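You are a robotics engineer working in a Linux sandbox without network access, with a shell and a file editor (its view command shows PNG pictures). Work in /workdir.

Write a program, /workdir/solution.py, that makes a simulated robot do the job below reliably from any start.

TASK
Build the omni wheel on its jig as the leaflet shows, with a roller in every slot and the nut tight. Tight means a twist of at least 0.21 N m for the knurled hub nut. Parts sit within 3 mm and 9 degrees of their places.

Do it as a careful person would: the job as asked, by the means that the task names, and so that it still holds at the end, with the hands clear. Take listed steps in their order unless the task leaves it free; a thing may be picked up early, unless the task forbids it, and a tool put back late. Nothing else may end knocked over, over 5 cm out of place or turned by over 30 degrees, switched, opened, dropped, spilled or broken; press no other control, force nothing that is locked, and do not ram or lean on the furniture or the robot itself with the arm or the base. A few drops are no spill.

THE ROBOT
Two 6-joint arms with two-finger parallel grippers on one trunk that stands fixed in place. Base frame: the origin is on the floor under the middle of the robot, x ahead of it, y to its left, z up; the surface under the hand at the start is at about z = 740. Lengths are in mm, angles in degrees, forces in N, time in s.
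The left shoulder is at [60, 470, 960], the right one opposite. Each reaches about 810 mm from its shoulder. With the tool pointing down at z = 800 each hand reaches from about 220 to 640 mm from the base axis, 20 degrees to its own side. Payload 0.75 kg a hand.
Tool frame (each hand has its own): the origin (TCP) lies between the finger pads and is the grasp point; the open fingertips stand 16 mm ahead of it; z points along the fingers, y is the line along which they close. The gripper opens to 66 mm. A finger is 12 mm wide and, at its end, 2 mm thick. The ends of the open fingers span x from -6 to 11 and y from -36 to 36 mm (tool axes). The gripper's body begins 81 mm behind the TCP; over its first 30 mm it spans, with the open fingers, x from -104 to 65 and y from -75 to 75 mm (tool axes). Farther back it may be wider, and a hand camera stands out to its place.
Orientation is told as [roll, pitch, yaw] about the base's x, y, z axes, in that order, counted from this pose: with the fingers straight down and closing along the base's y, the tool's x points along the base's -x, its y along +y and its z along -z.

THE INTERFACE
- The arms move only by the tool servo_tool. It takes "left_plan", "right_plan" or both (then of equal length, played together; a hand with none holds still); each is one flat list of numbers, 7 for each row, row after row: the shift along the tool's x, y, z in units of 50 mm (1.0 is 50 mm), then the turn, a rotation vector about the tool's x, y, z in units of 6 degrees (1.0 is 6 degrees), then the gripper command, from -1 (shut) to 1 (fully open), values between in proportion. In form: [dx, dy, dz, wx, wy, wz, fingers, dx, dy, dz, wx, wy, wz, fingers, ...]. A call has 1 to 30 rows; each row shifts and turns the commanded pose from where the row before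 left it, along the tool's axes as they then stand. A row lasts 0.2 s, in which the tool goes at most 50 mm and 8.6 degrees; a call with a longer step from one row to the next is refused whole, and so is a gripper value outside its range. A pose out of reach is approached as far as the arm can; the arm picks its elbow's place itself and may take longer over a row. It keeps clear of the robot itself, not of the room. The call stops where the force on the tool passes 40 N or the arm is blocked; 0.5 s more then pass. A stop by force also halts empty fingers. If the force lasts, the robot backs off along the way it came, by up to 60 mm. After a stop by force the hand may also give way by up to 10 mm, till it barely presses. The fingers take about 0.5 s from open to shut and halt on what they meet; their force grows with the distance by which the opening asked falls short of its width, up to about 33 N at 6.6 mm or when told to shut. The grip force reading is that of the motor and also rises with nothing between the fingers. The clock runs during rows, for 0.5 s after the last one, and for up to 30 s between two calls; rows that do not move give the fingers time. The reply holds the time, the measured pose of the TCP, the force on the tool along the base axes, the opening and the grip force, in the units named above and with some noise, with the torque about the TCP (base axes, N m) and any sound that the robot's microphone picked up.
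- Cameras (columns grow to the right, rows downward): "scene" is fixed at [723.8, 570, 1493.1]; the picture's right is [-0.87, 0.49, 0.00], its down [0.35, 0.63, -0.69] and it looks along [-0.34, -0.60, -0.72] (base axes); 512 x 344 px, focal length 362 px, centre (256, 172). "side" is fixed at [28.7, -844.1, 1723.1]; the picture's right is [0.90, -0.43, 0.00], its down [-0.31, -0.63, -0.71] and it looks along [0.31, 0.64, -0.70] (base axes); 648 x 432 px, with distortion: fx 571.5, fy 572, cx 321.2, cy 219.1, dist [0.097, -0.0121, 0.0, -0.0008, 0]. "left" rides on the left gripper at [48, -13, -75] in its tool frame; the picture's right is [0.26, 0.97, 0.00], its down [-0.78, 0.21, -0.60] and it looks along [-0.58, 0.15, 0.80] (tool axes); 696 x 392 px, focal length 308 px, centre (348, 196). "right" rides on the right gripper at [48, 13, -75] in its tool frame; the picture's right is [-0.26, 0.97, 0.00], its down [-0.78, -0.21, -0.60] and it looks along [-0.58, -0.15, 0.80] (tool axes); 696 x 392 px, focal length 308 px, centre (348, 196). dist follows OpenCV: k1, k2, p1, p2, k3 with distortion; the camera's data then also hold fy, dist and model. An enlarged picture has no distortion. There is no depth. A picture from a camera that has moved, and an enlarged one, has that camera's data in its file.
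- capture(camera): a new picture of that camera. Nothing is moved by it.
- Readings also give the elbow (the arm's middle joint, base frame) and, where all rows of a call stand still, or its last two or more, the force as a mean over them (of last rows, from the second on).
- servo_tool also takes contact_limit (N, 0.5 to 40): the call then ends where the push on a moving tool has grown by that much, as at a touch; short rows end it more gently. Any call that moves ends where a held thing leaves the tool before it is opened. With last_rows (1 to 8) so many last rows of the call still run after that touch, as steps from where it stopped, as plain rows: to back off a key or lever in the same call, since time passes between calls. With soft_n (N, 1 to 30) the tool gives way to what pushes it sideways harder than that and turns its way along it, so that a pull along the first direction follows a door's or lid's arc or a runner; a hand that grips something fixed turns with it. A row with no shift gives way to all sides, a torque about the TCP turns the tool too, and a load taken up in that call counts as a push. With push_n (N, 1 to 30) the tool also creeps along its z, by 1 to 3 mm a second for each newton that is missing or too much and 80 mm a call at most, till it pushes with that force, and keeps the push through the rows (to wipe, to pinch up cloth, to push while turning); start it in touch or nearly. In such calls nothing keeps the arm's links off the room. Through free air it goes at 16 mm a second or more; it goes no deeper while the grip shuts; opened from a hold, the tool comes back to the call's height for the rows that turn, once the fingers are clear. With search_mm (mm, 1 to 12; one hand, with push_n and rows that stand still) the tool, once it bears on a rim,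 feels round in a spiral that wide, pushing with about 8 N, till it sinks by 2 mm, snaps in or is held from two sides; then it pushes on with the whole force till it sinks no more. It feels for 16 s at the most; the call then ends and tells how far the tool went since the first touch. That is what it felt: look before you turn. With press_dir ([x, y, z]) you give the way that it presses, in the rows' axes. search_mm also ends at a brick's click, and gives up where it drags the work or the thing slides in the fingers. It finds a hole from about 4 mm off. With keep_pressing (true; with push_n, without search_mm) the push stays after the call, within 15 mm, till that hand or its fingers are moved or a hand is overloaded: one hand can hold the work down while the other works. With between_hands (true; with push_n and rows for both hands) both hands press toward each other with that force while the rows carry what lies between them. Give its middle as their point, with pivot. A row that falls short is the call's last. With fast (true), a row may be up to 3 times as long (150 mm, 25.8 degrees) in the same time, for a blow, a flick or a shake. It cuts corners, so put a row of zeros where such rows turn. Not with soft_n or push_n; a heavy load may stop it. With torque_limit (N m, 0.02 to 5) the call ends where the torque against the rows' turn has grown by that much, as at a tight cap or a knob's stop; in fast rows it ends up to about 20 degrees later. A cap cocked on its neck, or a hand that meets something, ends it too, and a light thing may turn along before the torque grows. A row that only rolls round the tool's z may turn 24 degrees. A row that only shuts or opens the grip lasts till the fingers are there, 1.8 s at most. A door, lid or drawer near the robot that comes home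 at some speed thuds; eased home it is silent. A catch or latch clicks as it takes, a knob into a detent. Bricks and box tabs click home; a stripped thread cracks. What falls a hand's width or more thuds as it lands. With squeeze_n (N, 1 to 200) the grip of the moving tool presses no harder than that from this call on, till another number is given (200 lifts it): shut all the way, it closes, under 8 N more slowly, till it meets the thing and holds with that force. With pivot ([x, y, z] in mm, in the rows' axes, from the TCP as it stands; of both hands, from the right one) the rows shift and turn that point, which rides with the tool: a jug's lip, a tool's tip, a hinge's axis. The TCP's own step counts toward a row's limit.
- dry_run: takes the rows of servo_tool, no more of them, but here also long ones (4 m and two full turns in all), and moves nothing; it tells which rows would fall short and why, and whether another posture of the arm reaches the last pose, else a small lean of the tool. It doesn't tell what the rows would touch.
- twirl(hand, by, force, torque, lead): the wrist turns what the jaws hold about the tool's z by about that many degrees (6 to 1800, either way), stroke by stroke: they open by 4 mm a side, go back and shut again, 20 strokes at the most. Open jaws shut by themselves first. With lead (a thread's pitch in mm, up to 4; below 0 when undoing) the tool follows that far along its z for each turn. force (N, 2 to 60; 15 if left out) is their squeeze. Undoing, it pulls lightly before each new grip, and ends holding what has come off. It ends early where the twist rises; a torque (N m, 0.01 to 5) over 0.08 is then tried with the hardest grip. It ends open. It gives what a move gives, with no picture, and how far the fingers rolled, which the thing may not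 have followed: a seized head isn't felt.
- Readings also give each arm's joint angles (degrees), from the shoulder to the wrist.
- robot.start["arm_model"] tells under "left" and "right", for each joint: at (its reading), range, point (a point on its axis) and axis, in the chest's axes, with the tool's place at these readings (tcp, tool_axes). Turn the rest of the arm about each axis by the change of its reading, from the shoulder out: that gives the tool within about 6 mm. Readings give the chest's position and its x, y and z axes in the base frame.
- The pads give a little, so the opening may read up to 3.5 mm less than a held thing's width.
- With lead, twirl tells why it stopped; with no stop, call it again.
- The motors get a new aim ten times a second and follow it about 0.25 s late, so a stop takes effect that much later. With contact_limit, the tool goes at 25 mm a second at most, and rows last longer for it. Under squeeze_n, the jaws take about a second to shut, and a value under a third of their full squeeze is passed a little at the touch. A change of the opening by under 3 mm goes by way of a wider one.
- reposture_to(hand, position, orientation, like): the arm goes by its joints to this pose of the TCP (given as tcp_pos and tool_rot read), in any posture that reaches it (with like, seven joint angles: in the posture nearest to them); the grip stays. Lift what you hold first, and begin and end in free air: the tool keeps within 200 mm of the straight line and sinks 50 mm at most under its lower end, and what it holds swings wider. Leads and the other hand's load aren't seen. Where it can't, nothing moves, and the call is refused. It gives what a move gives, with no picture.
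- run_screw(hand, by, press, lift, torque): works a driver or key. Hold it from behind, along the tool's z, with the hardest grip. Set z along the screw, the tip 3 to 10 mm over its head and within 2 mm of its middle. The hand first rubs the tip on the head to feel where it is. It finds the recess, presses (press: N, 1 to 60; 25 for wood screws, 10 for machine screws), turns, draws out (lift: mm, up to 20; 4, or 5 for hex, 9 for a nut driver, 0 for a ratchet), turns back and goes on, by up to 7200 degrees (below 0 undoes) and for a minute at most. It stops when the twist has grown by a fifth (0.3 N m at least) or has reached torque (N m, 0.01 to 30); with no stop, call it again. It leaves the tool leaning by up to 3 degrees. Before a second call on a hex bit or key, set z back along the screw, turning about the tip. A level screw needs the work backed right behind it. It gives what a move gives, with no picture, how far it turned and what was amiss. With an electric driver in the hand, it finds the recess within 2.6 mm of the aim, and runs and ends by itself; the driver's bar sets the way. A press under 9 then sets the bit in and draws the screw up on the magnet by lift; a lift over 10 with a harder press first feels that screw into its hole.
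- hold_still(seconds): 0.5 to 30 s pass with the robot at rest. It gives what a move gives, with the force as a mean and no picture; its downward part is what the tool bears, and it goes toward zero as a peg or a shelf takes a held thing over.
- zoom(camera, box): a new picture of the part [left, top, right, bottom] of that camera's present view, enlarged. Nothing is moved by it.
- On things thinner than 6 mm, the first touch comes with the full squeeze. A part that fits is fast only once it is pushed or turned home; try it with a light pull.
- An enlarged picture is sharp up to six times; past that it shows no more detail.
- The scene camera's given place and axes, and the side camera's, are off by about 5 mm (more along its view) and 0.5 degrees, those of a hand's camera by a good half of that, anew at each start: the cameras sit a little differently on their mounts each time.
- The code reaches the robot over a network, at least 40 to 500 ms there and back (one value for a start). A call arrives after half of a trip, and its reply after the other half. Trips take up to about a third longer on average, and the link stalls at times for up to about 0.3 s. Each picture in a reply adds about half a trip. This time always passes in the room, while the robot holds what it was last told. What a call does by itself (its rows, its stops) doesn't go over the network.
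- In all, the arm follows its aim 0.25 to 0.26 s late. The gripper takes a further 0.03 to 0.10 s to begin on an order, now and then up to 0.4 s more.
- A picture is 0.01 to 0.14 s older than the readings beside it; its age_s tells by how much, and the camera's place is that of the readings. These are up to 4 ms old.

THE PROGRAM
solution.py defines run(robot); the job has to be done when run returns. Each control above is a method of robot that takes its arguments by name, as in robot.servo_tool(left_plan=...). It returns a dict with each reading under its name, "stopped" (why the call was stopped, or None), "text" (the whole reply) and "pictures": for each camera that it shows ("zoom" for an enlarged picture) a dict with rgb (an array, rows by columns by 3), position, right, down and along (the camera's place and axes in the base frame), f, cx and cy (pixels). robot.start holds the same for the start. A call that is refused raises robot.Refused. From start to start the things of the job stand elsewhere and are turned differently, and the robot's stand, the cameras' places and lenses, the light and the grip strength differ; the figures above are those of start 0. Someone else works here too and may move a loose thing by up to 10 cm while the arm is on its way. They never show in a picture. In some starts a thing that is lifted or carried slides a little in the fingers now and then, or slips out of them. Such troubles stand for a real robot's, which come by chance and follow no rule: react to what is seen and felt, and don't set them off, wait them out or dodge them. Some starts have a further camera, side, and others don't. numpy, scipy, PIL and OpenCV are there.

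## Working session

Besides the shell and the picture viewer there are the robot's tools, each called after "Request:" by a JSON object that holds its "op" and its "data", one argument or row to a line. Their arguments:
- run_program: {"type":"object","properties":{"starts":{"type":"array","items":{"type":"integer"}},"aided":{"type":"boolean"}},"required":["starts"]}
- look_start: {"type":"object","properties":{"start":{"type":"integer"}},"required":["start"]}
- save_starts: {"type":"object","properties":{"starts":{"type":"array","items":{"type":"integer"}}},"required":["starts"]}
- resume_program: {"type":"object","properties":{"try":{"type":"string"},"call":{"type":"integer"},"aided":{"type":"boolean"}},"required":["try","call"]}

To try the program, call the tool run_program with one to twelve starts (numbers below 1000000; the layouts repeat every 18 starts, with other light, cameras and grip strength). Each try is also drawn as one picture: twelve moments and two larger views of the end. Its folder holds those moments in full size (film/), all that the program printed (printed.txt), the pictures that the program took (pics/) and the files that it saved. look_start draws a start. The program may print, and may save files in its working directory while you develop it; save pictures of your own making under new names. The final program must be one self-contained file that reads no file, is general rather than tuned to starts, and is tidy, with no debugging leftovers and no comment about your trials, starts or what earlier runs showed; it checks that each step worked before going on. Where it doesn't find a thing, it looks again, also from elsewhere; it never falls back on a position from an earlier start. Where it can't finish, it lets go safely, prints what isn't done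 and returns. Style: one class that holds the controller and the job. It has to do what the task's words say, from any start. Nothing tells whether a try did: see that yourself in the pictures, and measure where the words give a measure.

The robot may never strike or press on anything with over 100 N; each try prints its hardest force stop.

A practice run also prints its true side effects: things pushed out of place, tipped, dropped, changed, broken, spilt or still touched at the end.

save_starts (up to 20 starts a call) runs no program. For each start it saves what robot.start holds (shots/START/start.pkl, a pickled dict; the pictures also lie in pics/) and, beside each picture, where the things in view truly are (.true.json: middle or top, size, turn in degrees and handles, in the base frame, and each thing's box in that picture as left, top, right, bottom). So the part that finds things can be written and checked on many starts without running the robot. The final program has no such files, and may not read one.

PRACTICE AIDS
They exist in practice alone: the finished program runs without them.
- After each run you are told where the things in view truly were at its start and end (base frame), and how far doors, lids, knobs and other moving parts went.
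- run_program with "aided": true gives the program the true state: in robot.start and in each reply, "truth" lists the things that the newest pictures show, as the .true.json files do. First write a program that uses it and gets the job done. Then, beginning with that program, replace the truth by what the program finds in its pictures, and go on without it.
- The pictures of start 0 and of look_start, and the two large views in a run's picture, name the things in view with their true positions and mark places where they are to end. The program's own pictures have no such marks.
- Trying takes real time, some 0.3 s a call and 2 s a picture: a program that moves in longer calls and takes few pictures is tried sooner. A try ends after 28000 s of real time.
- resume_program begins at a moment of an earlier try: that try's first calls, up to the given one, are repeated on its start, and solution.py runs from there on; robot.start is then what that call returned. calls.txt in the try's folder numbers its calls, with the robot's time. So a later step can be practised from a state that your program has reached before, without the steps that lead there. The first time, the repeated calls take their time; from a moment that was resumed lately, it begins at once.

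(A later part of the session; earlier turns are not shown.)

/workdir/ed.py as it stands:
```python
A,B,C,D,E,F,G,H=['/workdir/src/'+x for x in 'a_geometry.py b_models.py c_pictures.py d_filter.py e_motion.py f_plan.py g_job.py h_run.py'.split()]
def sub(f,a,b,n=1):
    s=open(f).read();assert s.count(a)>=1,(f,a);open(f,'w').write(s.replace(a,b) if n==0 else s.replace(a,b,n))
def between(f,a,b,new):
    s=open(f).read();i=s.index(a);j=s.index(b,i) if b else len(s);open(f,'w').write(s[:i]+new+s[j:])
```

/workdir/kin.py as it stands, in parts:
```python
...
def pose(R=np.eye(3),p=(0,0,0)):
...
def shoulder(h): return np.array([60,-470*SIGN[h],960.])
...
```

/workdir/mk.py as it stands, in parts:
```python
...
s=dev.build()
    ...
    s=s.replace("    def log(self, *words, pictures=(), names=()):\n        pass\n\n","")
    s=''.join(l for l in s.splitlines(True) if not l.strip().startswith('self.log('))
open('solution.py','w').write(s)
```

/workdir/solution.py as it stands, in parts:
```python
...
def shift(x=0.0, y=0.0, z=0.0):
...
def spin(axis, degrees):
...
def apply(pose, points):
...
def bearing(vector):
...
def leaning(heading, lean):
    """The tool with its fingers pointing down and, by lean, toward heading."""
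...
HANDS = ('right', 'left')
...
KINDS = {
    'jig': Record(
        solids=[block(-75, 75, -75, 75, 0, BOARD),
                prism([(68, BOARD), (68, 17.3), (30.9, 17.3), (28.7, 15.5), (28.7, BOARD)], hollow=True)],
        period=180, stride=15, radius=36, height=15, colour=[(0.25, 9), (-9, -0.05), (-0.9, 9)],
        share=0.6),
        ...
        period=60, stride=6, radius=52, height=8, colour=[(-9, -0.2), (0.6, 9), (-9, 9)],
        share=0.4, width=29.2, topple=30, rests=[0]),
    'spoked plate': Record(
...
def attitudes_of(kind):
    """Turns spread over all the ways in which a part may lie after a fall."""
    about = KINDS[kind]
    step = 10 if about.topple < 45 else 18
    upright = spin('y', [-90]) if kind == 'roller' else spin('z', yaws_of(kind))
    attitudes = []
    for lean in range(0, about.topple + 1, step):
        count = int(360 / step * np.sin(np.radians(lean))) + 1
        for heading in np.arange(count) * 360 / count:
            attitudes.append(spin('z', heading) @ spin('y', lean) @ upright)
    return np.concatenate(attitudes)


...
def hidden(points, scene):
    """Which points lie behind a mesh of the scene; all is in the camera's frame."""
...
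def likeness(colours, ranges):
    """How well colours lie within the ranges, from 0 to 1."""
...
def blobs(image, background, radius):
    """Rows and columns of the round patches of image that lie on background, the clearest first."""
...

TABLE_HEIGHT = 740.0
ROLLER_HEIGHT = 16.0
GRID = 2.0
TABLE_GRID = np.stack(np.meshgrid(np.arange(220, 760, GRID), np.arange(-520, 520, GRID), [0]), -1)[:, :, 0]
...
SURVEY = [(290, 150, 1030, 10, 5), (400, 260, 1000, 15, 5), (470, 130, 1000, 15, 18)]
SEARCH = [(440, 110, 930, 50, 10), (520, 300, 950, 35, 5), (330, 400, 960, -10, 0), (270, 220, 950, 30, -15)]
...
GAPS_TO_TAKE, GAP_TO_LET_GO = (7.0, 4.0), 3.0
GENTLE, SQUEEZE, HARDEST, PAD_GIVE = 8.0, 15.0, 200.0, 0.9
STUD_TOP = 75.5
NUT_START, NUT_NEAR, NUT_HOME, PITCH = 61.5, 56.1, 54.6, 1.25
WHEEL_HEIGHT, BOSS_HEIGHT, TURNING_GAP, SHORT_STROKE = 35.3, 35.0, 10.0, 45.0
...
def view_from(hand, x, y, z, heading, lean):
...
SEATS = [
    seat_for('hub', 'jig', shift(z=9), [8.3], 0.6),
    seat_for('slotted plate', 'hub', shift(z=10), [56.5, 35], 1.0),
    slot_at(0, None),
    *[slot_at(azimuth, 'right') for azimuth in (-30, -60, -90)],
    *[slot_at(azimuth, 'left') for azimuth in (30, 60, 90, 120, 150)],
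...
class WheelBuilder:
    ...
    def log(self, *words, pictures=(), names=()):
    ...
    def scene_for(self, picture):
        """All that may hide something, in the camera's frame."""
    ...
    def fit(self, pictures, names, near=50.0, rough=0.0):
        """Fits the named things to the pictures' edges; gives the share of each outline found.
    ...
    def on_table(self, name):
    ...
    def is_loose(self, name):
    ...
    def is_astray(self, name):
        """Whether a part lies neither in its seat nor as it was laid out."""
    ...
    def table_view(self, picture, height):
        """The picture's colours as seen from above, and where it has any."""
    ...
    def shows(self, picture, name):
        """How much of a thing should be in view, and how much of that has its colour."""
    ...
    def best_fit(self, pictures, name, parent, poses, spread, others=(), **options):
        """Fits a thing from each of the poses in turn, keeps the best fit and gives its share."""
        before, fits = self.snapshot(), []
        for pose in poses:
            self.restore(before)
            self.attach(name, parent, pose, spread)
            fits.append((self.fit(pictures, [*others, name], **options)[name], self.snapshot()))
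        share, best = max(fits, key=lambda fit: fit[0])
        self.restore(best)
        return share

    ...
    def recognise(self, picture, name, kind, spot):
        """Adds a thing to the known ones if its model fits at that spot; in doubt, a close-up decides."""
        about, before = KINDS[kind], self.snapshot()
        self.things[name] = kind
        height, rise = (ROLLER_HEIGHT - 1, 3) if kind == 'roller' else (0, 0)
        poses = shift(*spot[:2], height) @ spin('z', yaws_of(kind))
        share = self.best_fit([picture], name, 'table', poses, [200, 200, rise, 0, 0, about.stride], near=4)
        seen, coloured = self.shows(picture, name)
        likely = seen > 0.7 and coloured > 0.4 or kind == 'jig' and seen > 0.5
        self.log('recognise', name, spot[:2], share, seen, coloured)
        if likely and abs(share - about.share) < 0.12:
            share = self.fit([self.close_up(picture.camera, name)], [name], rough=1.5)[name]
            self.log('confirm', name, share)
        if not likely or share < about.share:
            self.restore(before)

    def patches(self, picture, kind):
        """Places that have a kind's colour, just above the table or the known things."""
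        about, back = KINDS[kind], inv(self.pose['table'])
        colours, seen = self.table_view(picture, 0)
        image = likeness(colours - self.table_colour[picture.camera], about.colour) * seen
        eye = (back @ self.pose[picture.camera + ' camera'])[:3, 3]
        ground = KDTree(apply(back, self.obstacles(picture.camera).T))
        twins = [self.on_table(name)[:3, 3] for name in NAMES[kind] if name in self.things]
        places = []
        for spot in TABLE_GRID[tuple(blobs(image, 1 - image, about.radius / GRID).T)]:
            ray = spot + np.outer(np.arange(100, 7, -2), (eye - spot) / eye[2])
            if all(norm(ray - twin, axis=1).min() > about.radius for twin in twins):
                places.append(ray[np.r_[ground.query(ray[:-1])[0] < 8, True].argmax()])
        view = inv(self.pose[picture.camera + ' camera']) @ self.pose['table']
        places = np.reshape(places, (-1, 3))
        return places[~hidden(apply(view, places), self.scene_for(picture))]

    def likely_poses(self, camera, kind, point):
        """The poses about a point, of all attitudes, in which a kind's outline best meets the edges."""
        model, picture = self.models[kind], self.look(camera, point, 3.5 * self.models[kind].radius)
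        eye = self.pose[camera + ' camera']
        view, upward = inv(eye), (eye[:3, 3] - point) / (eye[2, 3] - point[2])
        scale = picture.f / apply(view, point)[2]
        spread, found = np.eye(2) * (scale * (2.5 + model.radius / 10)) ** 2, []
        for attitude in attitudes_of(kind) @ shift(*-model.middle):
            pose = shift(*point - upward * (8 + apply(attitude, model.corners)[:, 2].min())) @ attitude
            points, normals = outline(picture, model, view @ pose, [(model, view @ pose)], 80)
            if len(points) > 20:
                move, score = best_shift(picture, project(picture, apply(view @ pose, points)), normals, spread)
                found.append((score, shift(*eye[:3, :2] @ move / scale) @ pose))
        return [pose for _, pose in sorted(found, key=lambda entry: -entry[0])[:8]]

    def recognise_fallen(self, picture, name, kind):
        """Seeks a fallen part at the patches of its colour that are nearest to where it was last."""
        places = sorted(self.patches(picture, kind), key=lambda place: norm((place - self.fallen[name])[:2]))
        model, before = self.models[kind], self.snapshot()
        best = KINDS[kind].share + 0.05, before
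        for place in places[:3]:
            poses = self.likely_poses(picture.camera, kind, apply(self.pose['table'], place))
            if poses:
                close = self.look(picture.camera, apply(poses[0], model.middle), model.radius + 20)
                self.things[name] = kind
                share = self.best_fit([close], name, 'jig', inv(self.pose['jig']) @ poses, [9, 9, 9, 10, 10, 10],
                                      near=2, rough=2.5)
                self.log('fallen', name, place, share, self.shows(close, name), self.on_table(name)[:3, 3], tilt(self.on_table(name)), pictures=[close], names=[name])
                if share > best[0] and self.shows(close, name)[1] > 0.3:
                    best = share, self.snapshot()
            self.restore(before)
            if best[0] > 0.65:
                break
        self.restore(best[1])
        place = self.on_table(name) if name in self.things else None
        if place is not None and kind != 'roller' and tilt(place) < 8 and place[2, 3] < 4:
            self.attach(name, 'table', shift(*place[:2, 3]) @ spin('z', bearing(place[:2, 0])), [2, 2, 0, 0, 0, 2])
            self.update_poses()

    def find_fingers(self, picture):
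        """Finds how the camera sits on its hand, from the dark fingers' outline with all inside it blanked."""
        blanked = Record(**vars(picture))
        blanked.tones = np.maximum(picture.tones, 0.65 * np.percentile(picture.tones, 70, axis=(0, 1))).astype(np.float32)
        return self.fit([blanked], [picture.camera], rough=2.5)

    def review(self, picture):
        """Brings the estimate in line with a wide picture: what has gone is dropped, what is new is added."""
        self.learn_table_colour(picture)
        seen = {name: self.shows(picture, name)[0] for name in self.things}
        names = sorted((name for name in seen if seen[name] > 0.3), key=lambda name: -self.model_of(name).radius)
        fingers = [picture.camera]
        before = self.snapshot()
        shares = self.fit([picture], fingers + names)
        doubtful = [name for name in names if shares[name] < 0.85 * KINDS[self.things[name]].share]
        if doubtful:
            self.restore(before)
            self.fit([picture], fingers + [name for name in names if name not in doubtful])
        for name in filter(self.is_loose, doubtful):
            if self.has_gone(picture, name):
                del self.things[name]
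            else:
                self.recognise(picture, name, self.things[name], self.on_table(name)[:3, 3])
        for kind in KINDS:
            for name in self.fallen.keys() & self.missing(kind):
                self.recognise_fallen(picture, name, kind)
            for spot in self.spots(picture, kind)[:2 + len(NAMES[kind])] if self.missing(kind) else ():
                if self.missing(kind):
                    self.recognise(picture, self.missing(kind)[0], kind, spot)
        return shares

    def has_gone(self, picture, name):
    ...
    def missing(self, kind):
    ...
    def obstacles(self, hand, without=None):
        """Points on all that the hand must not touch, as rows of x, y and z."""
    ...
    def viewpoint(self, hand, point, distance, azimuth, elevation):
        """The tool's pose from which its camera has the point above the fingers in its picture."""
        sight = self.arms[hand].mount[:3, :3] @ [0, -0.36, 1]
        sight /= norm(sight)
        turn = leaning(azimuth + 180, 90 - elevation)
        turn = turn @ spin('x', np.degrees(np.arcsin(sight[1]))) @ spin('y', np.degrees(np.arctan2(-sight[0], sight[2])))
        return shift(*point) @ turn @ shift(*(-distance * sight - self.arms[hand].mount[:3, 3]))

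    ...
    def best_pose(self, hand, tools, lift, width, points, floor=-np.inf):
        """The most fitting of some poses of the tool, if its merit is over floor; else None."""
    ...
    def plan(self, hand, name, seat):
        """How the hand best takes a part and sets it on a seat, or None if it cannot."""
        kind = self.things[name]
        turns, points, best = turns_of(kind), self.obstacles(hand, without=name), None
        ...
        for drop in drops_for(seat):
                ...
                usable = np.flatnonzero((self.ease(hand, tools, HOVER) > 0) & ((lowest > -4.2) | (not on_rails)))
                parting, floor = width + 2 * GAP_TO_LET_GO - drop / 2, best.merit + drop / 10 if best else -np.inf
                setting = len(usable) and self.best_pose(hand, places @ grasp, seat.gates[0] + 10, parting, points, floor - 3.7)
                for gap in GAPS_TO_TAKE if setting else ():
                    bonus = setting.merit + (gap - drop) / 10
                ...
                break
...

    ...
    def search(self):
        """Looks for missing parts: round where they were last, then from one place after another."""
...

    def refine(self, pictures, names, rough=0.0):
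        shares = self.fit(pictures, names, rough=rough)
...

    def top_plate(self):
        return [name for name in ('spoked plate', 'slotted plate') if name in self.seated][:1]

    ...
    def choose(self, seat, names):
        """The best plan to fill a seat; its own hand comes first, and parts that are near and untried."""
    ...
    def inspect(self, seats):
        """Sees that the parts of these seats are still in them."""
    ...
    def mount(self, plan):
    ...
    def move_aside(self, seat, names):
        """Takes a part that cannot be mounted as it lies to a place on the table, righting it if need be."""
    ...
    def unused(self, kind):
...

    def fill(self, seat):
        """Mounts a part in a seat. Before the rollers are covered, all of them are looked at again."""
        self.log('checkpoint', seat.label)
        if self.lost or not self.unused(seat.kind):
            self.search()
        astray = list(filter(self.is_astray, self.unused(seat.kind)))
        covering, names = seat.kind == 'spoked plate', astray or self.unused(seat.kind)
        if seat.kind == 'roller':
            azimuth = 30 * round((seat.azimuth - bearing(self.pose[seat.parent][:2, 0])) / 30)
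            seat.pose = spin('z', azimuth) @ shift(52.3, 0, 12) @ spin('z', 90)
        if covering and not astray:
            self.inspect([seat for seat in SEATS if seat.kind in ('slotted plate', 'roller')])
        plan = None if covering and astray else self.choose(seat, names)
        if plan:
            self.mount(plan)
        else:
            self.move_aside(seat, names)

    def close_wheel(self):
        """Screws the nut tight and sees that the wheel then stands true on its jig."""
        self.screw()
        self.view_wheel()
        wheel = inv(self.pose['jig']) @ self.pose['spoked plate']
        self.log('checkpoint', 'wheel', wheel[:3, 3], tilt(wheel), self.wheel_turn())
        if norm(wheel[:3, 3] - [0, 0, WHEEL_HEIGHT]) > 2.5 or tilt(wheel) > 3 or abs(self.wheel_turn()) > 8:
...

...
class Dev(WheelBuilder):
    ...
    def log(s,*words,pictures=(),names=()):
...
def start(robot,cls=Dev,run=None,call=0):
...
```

View /tmp/m1.png

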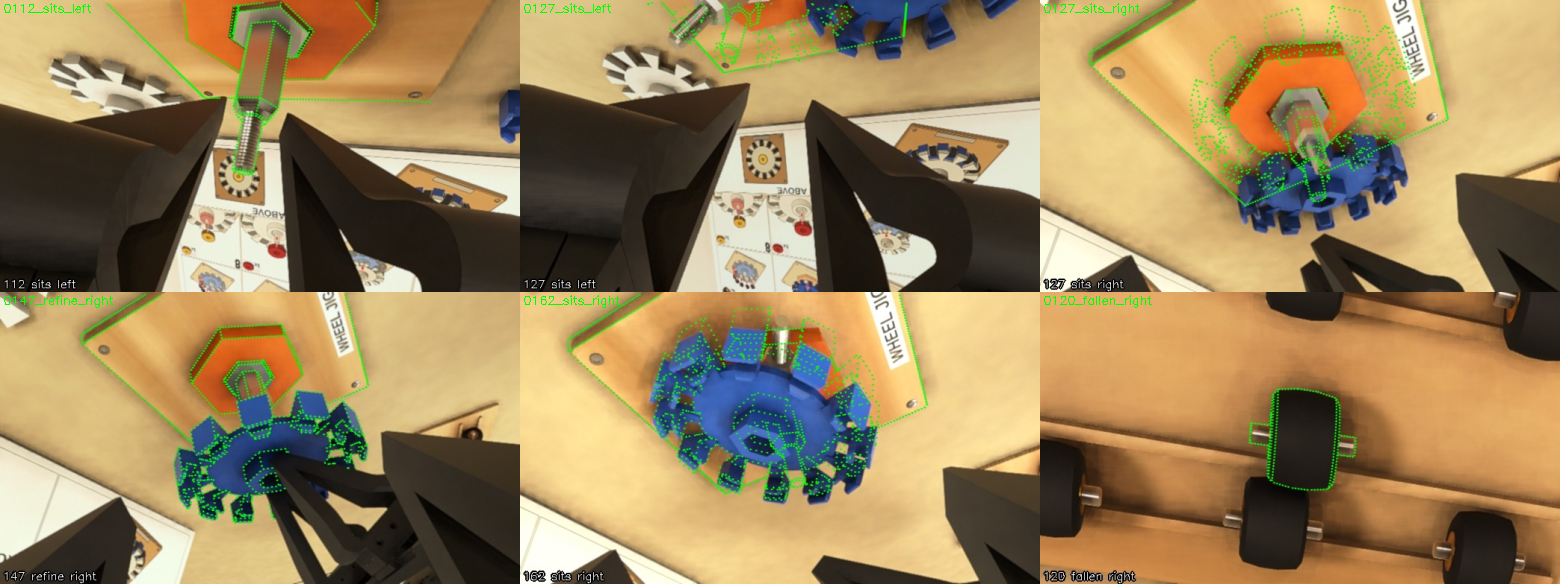

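```bash
cd /workdir && cat > /tmp/e4.py <<'EOF'
import sys;sys.path.insert(0,'/workdir')
from ed import *
sub(B,"topple=30","topple=50",0)
sub(B,"step = 10 if about.topple < 45 else 18","step = 10 if about.radius > 40 else 18")
between(D,"    def patches(self","    def likely_poses",'''    def patches(self, picture, kind):
        """Places within reach that have a kind's colour, just above the table or the known things."""
        about, back = KINDS[kind], inv(self.pose['table'])
        colours, seen = self.table_view(picture, 0)
        image = likeness(colours - self.table_colour[picture.camera], about.colour) * seen
        camera = back @ self.pose[picture.camera + ' camera']
        ground = KDTree(apply(back, self.obstacles(picture.camera).T))
        taken = [(self.on_table(name)[:3, 3], self.models[known].radius) for name, known in self.things.items()
                 if known == kind or self.is_loose(name)]
        places = []
        for spot in TABLE_GRID[tuple(blobs(image, 1 - image, about.radius / GRID).T)]:
            ray = spot + np.outer(np.arange(100, 7, -2), (camera[:3, 3] - spot) / camera[2, 3])
            place = ray[np.r_[ground.query(ray[:-1])[0] < 8, True].argmax()]
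            near = any(norm((place - arm.shoulder)[:2]) < REACH for arm in self.arms.values())
            if near and all(norm(ray - middle, axis=1).min() > 0.9 * radius for middle, radius in taken):
                places.append(place)
        places = np.reshape(places, (-1, 3))
        return places[~hidden(apply(inv(camera), places), self.scene_for(picture))]

''')
sub(D,"best = KINDS[kind].share + 0.05, before","best = 0.6, before")
sub(D,"TABLE_HEIGHT = 740.0\n","TABLE_HEIGHT, REACH = 740.0, 725.0\n")
between(H,"    def fill(self","    def close_wheel",'''    def fill(self, seat):
        """Mounts a part in a seat. What a plate is to cover is looked at again if it may have been disturbed."""
        self.log('checkpoint', seat.label)
        if self.lost or not self.unused(seat.kind):
            self.search()
        names, covered = self.unused(seat.kind), []
        in_the_way = [name for name in names if self.is_astray(name)
                      and norm((self.pose[name] - self.pose['jig'])[:2, 3]) < 75 + KINDS[seat.kind].radius]
        if seat.kind == 'roller':
            azimuth = 30 * round((seat.azimuth - bearing(self.pose[seat.parent][:2, 0])) / 30)
            seat.pose = spin('z', azimuth) @ shift(*NOTCH) @ spin('z', 90)
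        elif seat.kind == 'spoked plate':
            covered = [other for other in SEATS if other.kind in ('slotted plate', 'roller')]
        elif seat.kind == 'slotted plate' and any(self.tries[hand, seat.kind] for hand in HANDS):
            covered = SEATS[:1]
        if covered and not in_the_way:
            self.inspect(covered)
        plan = None if covered and in_the_way else self.choose(seat, in_the_way) or self.choose(seat, names)
        if plan:
            self.mount(plan)
        else:
            self.move_aside(seat, names)

''')
sub(D,"STUD_TOP = 75.5\n","STUD_TOP, NOTCH = 75.5, (52.3, 0, 12)\n")
EOF
python3 /tmp/e4.py && python3 mk.py final && python3 -W ignore /tmp/m.py | tail -2 && awk 'length>120{print FILENAME":"FNR": "$0}' src/*.py | grep -v "self.log(" ; cat > unused.py <<'EOF'
"""poor man's lint for the final file"""
import ast,re,collections
src=open('/workdir/solution.py').read();tree=ast.parse(src)
for f in ast.walk(tree):
    if isinstance(f,ast.FunctionDef):
        st={n.id for n in ast.walk(f) if isinstance(n,ast.Name) and isinstance(n.ctx,ast.Store)}|{a.arg for a in f.args.args}
        ld={n.id for n in ast.walk(f) if isinstance(n,ast.Name) and isinstance(n.ctx,ast.Load)}
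        u=st-ld-{'_','self'}
        if u: print('unused in',f.name,u)
        if len(re.findall(r'\b'+f.name+r'\b',src))<2: print('never called',f.name)
for n in tree.body:
    for m in ast.walk(n) if isinstance(n,ast.Assign) else ():
        if isinstance(m,ast.Name) and isinstance(m.ctx,ast.Store) and m.id.isupper() and len(re.findall(r'\b'+m.id+r'\b',src))<2: print('constant',m.id)
attrs=collections.defaultdict(set)
for n in ast.walk(tree):
    if isinstance(n,ast.Attribute): attrs[type(n.ctx).__name__].add(n.attr)
    if isinstance(n,ast.Call) and getattr(n.func,'id','')=='Record': attrs['Store']|={k.arg for k in n.keywords if k.arg}
print('attrs never read',attrs['Store']-attrs['Load'])
EOF
python3 unused.py; grep -n "self.refine\|self.review\|find_fingers\|self.settle" solution.py
```

```text
The wheel is built and its nut is tight.
841.4000000000427 True
src/d_filter.py:86:                 trim=np.zeros((3, 6)), held_up=np.zeros(6), wish=np.zeros(6), grip=1.0, plan=None, width=start[hand + '_width'],
src/d_filter.py:333:         self.table_colour[picture.camera] = np.median(colours[colours[:, 2] > np.percentile(colours[:, 2], 80) - 0.6], 0)
src/d_filter.py:452:         blanked.tones = np.maximum(picture.tones, 0.65 * np.percentile(picture.tones, 70, axis=(0, 1))).astype(np.float32)
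src/f_plan.py:74:         turn = turn @ spin('x', np.degrees(np.arcsin(sight[1]))) @ spin('y', np.degrees(np.arctan2(-sight[0], sight[2])))
src/f_plan.py:107:                 setting = len(usable) and self.best_pose(hand, places @ grasp, seat.gates[0] + 10, parting, points, floor - 3.7)
src/g_job.py:51:         views += [(hand, view_from(hand, *view)) for group in (SURVEY[::-1], SEARCH) for hand in HANDS for view in group]
src/g_job.py:111:                 names.sort(key=lambda name: (self.tries[hand, name], norm(self.pose[name][:2, 3] - self.arms[hand].shoulder[:2])))
src/g_job.py:218:         sway = shift(reach * np.cos(2 * time), reach * np.sin(2 * time)) @ axis @ spin('z', 2.5 * np.sin(3 * time)) @ inv(axis)
never called __init__
unused in locate {'seen'}
attrs never read {'rgb'}
960:    def find_fingers(self, picture):
1259:        self.review(self.look(hand))
1278:            self.find_fingers(self.look(hand))
1285:            if self.refine([self.look(hand, self.pose['jig'][:3, 3], 110)], ['jig'])['jig'] < 0.5:
1381:        self.settle(hand, backed_off(tool(), NEARLY), within=1.0, upright=3)
1386:            self.settle(hand, tool(), within=0.8, tries=3, upright=1.5)
1424:        share = self.refine(pictures, self.landmarks() + [name], rough=1.5)[name]
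1451:        self.settle(plan.hand, self.tool_at(plan, height), within, origin, upright=2.5 / within)
1522:        self.refine(pictures, self.landmarks(), rough=1.5)
1615:            if self.settle(hand, tool, 1.3, corner, tries=5, upright=1.5) > 2:
1648:        self.settle(hand, self.round_stud(stroke.middle, height + 20, stroke.grasp), 1.0, upright=3)
```

```bash
cd /workdir && cat > /tmp/e5.py <<'EOF'
import sys;sys.path.insert(0,'/workdir')
from ed import *
sub(H,"""        plan = None if covered and in_the_way else self.choose(seat, in_the_way) or self.choose(seat, names)
""","""        plan = None if covered and in_the_way else self.choose(seat, in_the_way or names)
""")
sub(H,"self.move_aside(seat, names)\n","self.move_aside(seat, in_the_way or names)\n")
between(G,"    def refine(self","    def top_plate","")
sub(G,"self.refine(","self.fit(",0)
sub(G,"""        seen, coloured = self.shows(picture, name)
        self.log('locate', name, share, seen, coloured,""","""        coloured = self.shows(picture, name)[1]
        self.log('locate', name, share, coloured,""")
sub(D,"""                    self.recognise(picture, self.missing(kind)[0], kind, spot)
        return shares
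""","""                    self.recognise(picture, self.missing(kind)[0], kind, spot)
""")
sub(D,"""        blanked = Record(**vars(picture))
        blanked.tones = np.maximum(picture.tones, 0.65 * np.percentile(picture.tones, 70, axis=(0, 1))).astype(np.float32)
        return self.fit(""","""        blanked, floor = Record(**vars(picture)), 0.65 * np.percentile(picture.tones, 70, axis=(0, 1))
        blanked.tones = np.maximum(picture.tones, floor).astype(np.float32)
        self.fit(""")
sub(D,"""wish=np.zeros(6), grip=1.0, plan=None, width=start[hand + '_width'],
                mount=""","""wish=np.zeros(6), grip=1.0, plan=None,
                width=start[hand + '_width'], mount=""")
sub(D,"""        self.table_colour[picture.camera] = np.median(colours[colours[:, 2] > np.percentile(colours[:, 2], 80) - 0.6], 0)
""","""        lit = colours[:, 2] > np.percentile(colours[:, 2], 80) - 0.6
        self.table_colour[picture.camera] = np.median(colours[lit], 0)
""")
sub(F,"""        turn = leaning(azimuth + 180, 90 - elevation)
        turn = turn @ spin('x', np.degrees(np.arcsin(sight[1]))) @ spin('y', np.degrees(np.arctan2(-sight[0], sight[2])))
""","""        roll, pitch = np.degrees([np.arcsin(sight[1]), np.arctan2(-sight[0], sight[2])])
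        turn = leaning(azimuth + 180, 90 - elevation) @ spin('x', roll) @ spin('y', pitch)
""")
sub(F,"""                parting, floor = width + 2 * GAP_TO_LET_GO - drop / 2, best.merit + drop / 10 if best else -np.inf
                setting = len(usable) and self.best_pose(hand, places @ grasp, seat.gates[0] + 10, parting, points, floor - 3.7)
""","""                if not len(usable):
                    continue
                parting, floor = width + 2 * GAP_TO_LET_GO - drop / 2, best.merit + drop / 10 - 3.7 if best else -np.inf
                setting = self.best_pose(hand, places @ grasp, seat.gates[0] + 10, parting, points, floor)
""")
sub(G,"""        views += [(hand, view_from(hand, *view)) for group in (SURVEY[::-1], SEARCH) for hand in HANDS for view in group]
""","""        for group, hand in itertools.product((SURVEY[::-1], SEARCH), HANDS):
            views += [(hand, view_from(hand, *view)) for view in group]
""")
sub(G,"""                names.sort(key=lambda name: (self.tries[hand, name], norm(self.pose[name][:2, 3] - self.arms[hand].shoulder[:2])))
""","""                shoulder = self.arms[hand].shoulder[:2]
                names.sort(key=lambda name: (self.tries[hand, name], norm(self.pose[name][:2, 3] - shoulder)))
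""")
sub(G,"""        sway = shift(reach * np.cos(2 * time), reach * np.sin(2 * time)) @ axis @ spin('z', 2.5 * np.sin(3 * time)) @ inv(axis)
""","""        rock = axis @ spin('z', 2.5 * np.sin(3 * time)) @ inv(axis)
        sway = shift(reach * np.cos(2 * time), reach * np.sin(2 * time)) @ rock
""")
sub('/workdir/mk.py',"    s=''.join(l for l in s.splitlines","    s=s.replace('camera=camera, rgb=rgb, ','camera=camera, ')\n    s=''.join(l for l in s.splitlines")
EOF
python3 /tmp/e5.py && python3 mk.py final && python3 -W ignore /tmp/m.py | tail -2 && awk 'length>120{print FILENAME":"FNR": "$0}' solution.py; python3 unused.py; grep -n "log\b" solution.py; wc solution.py; cp solution.py old/final_030.py; cp -r src old/src_030
```

```text
The wheel is built and its nut is tight.
841.4000000000427 True
never called __init__
attrs never read set()
287:# radius, height and colour: how it shows on the table; colour as ranges of log red/green, log blue/green
288:# and log brightness against the table's. share: how much of its outline has to be found.
410:    colours = 2 * np.log(tones) @ np.float32([[1, 0, 1 / 3], [-1, -1, 1 / 3], [0, 1, 1 / 3]])
 1832 10817 94000 solution.py
```

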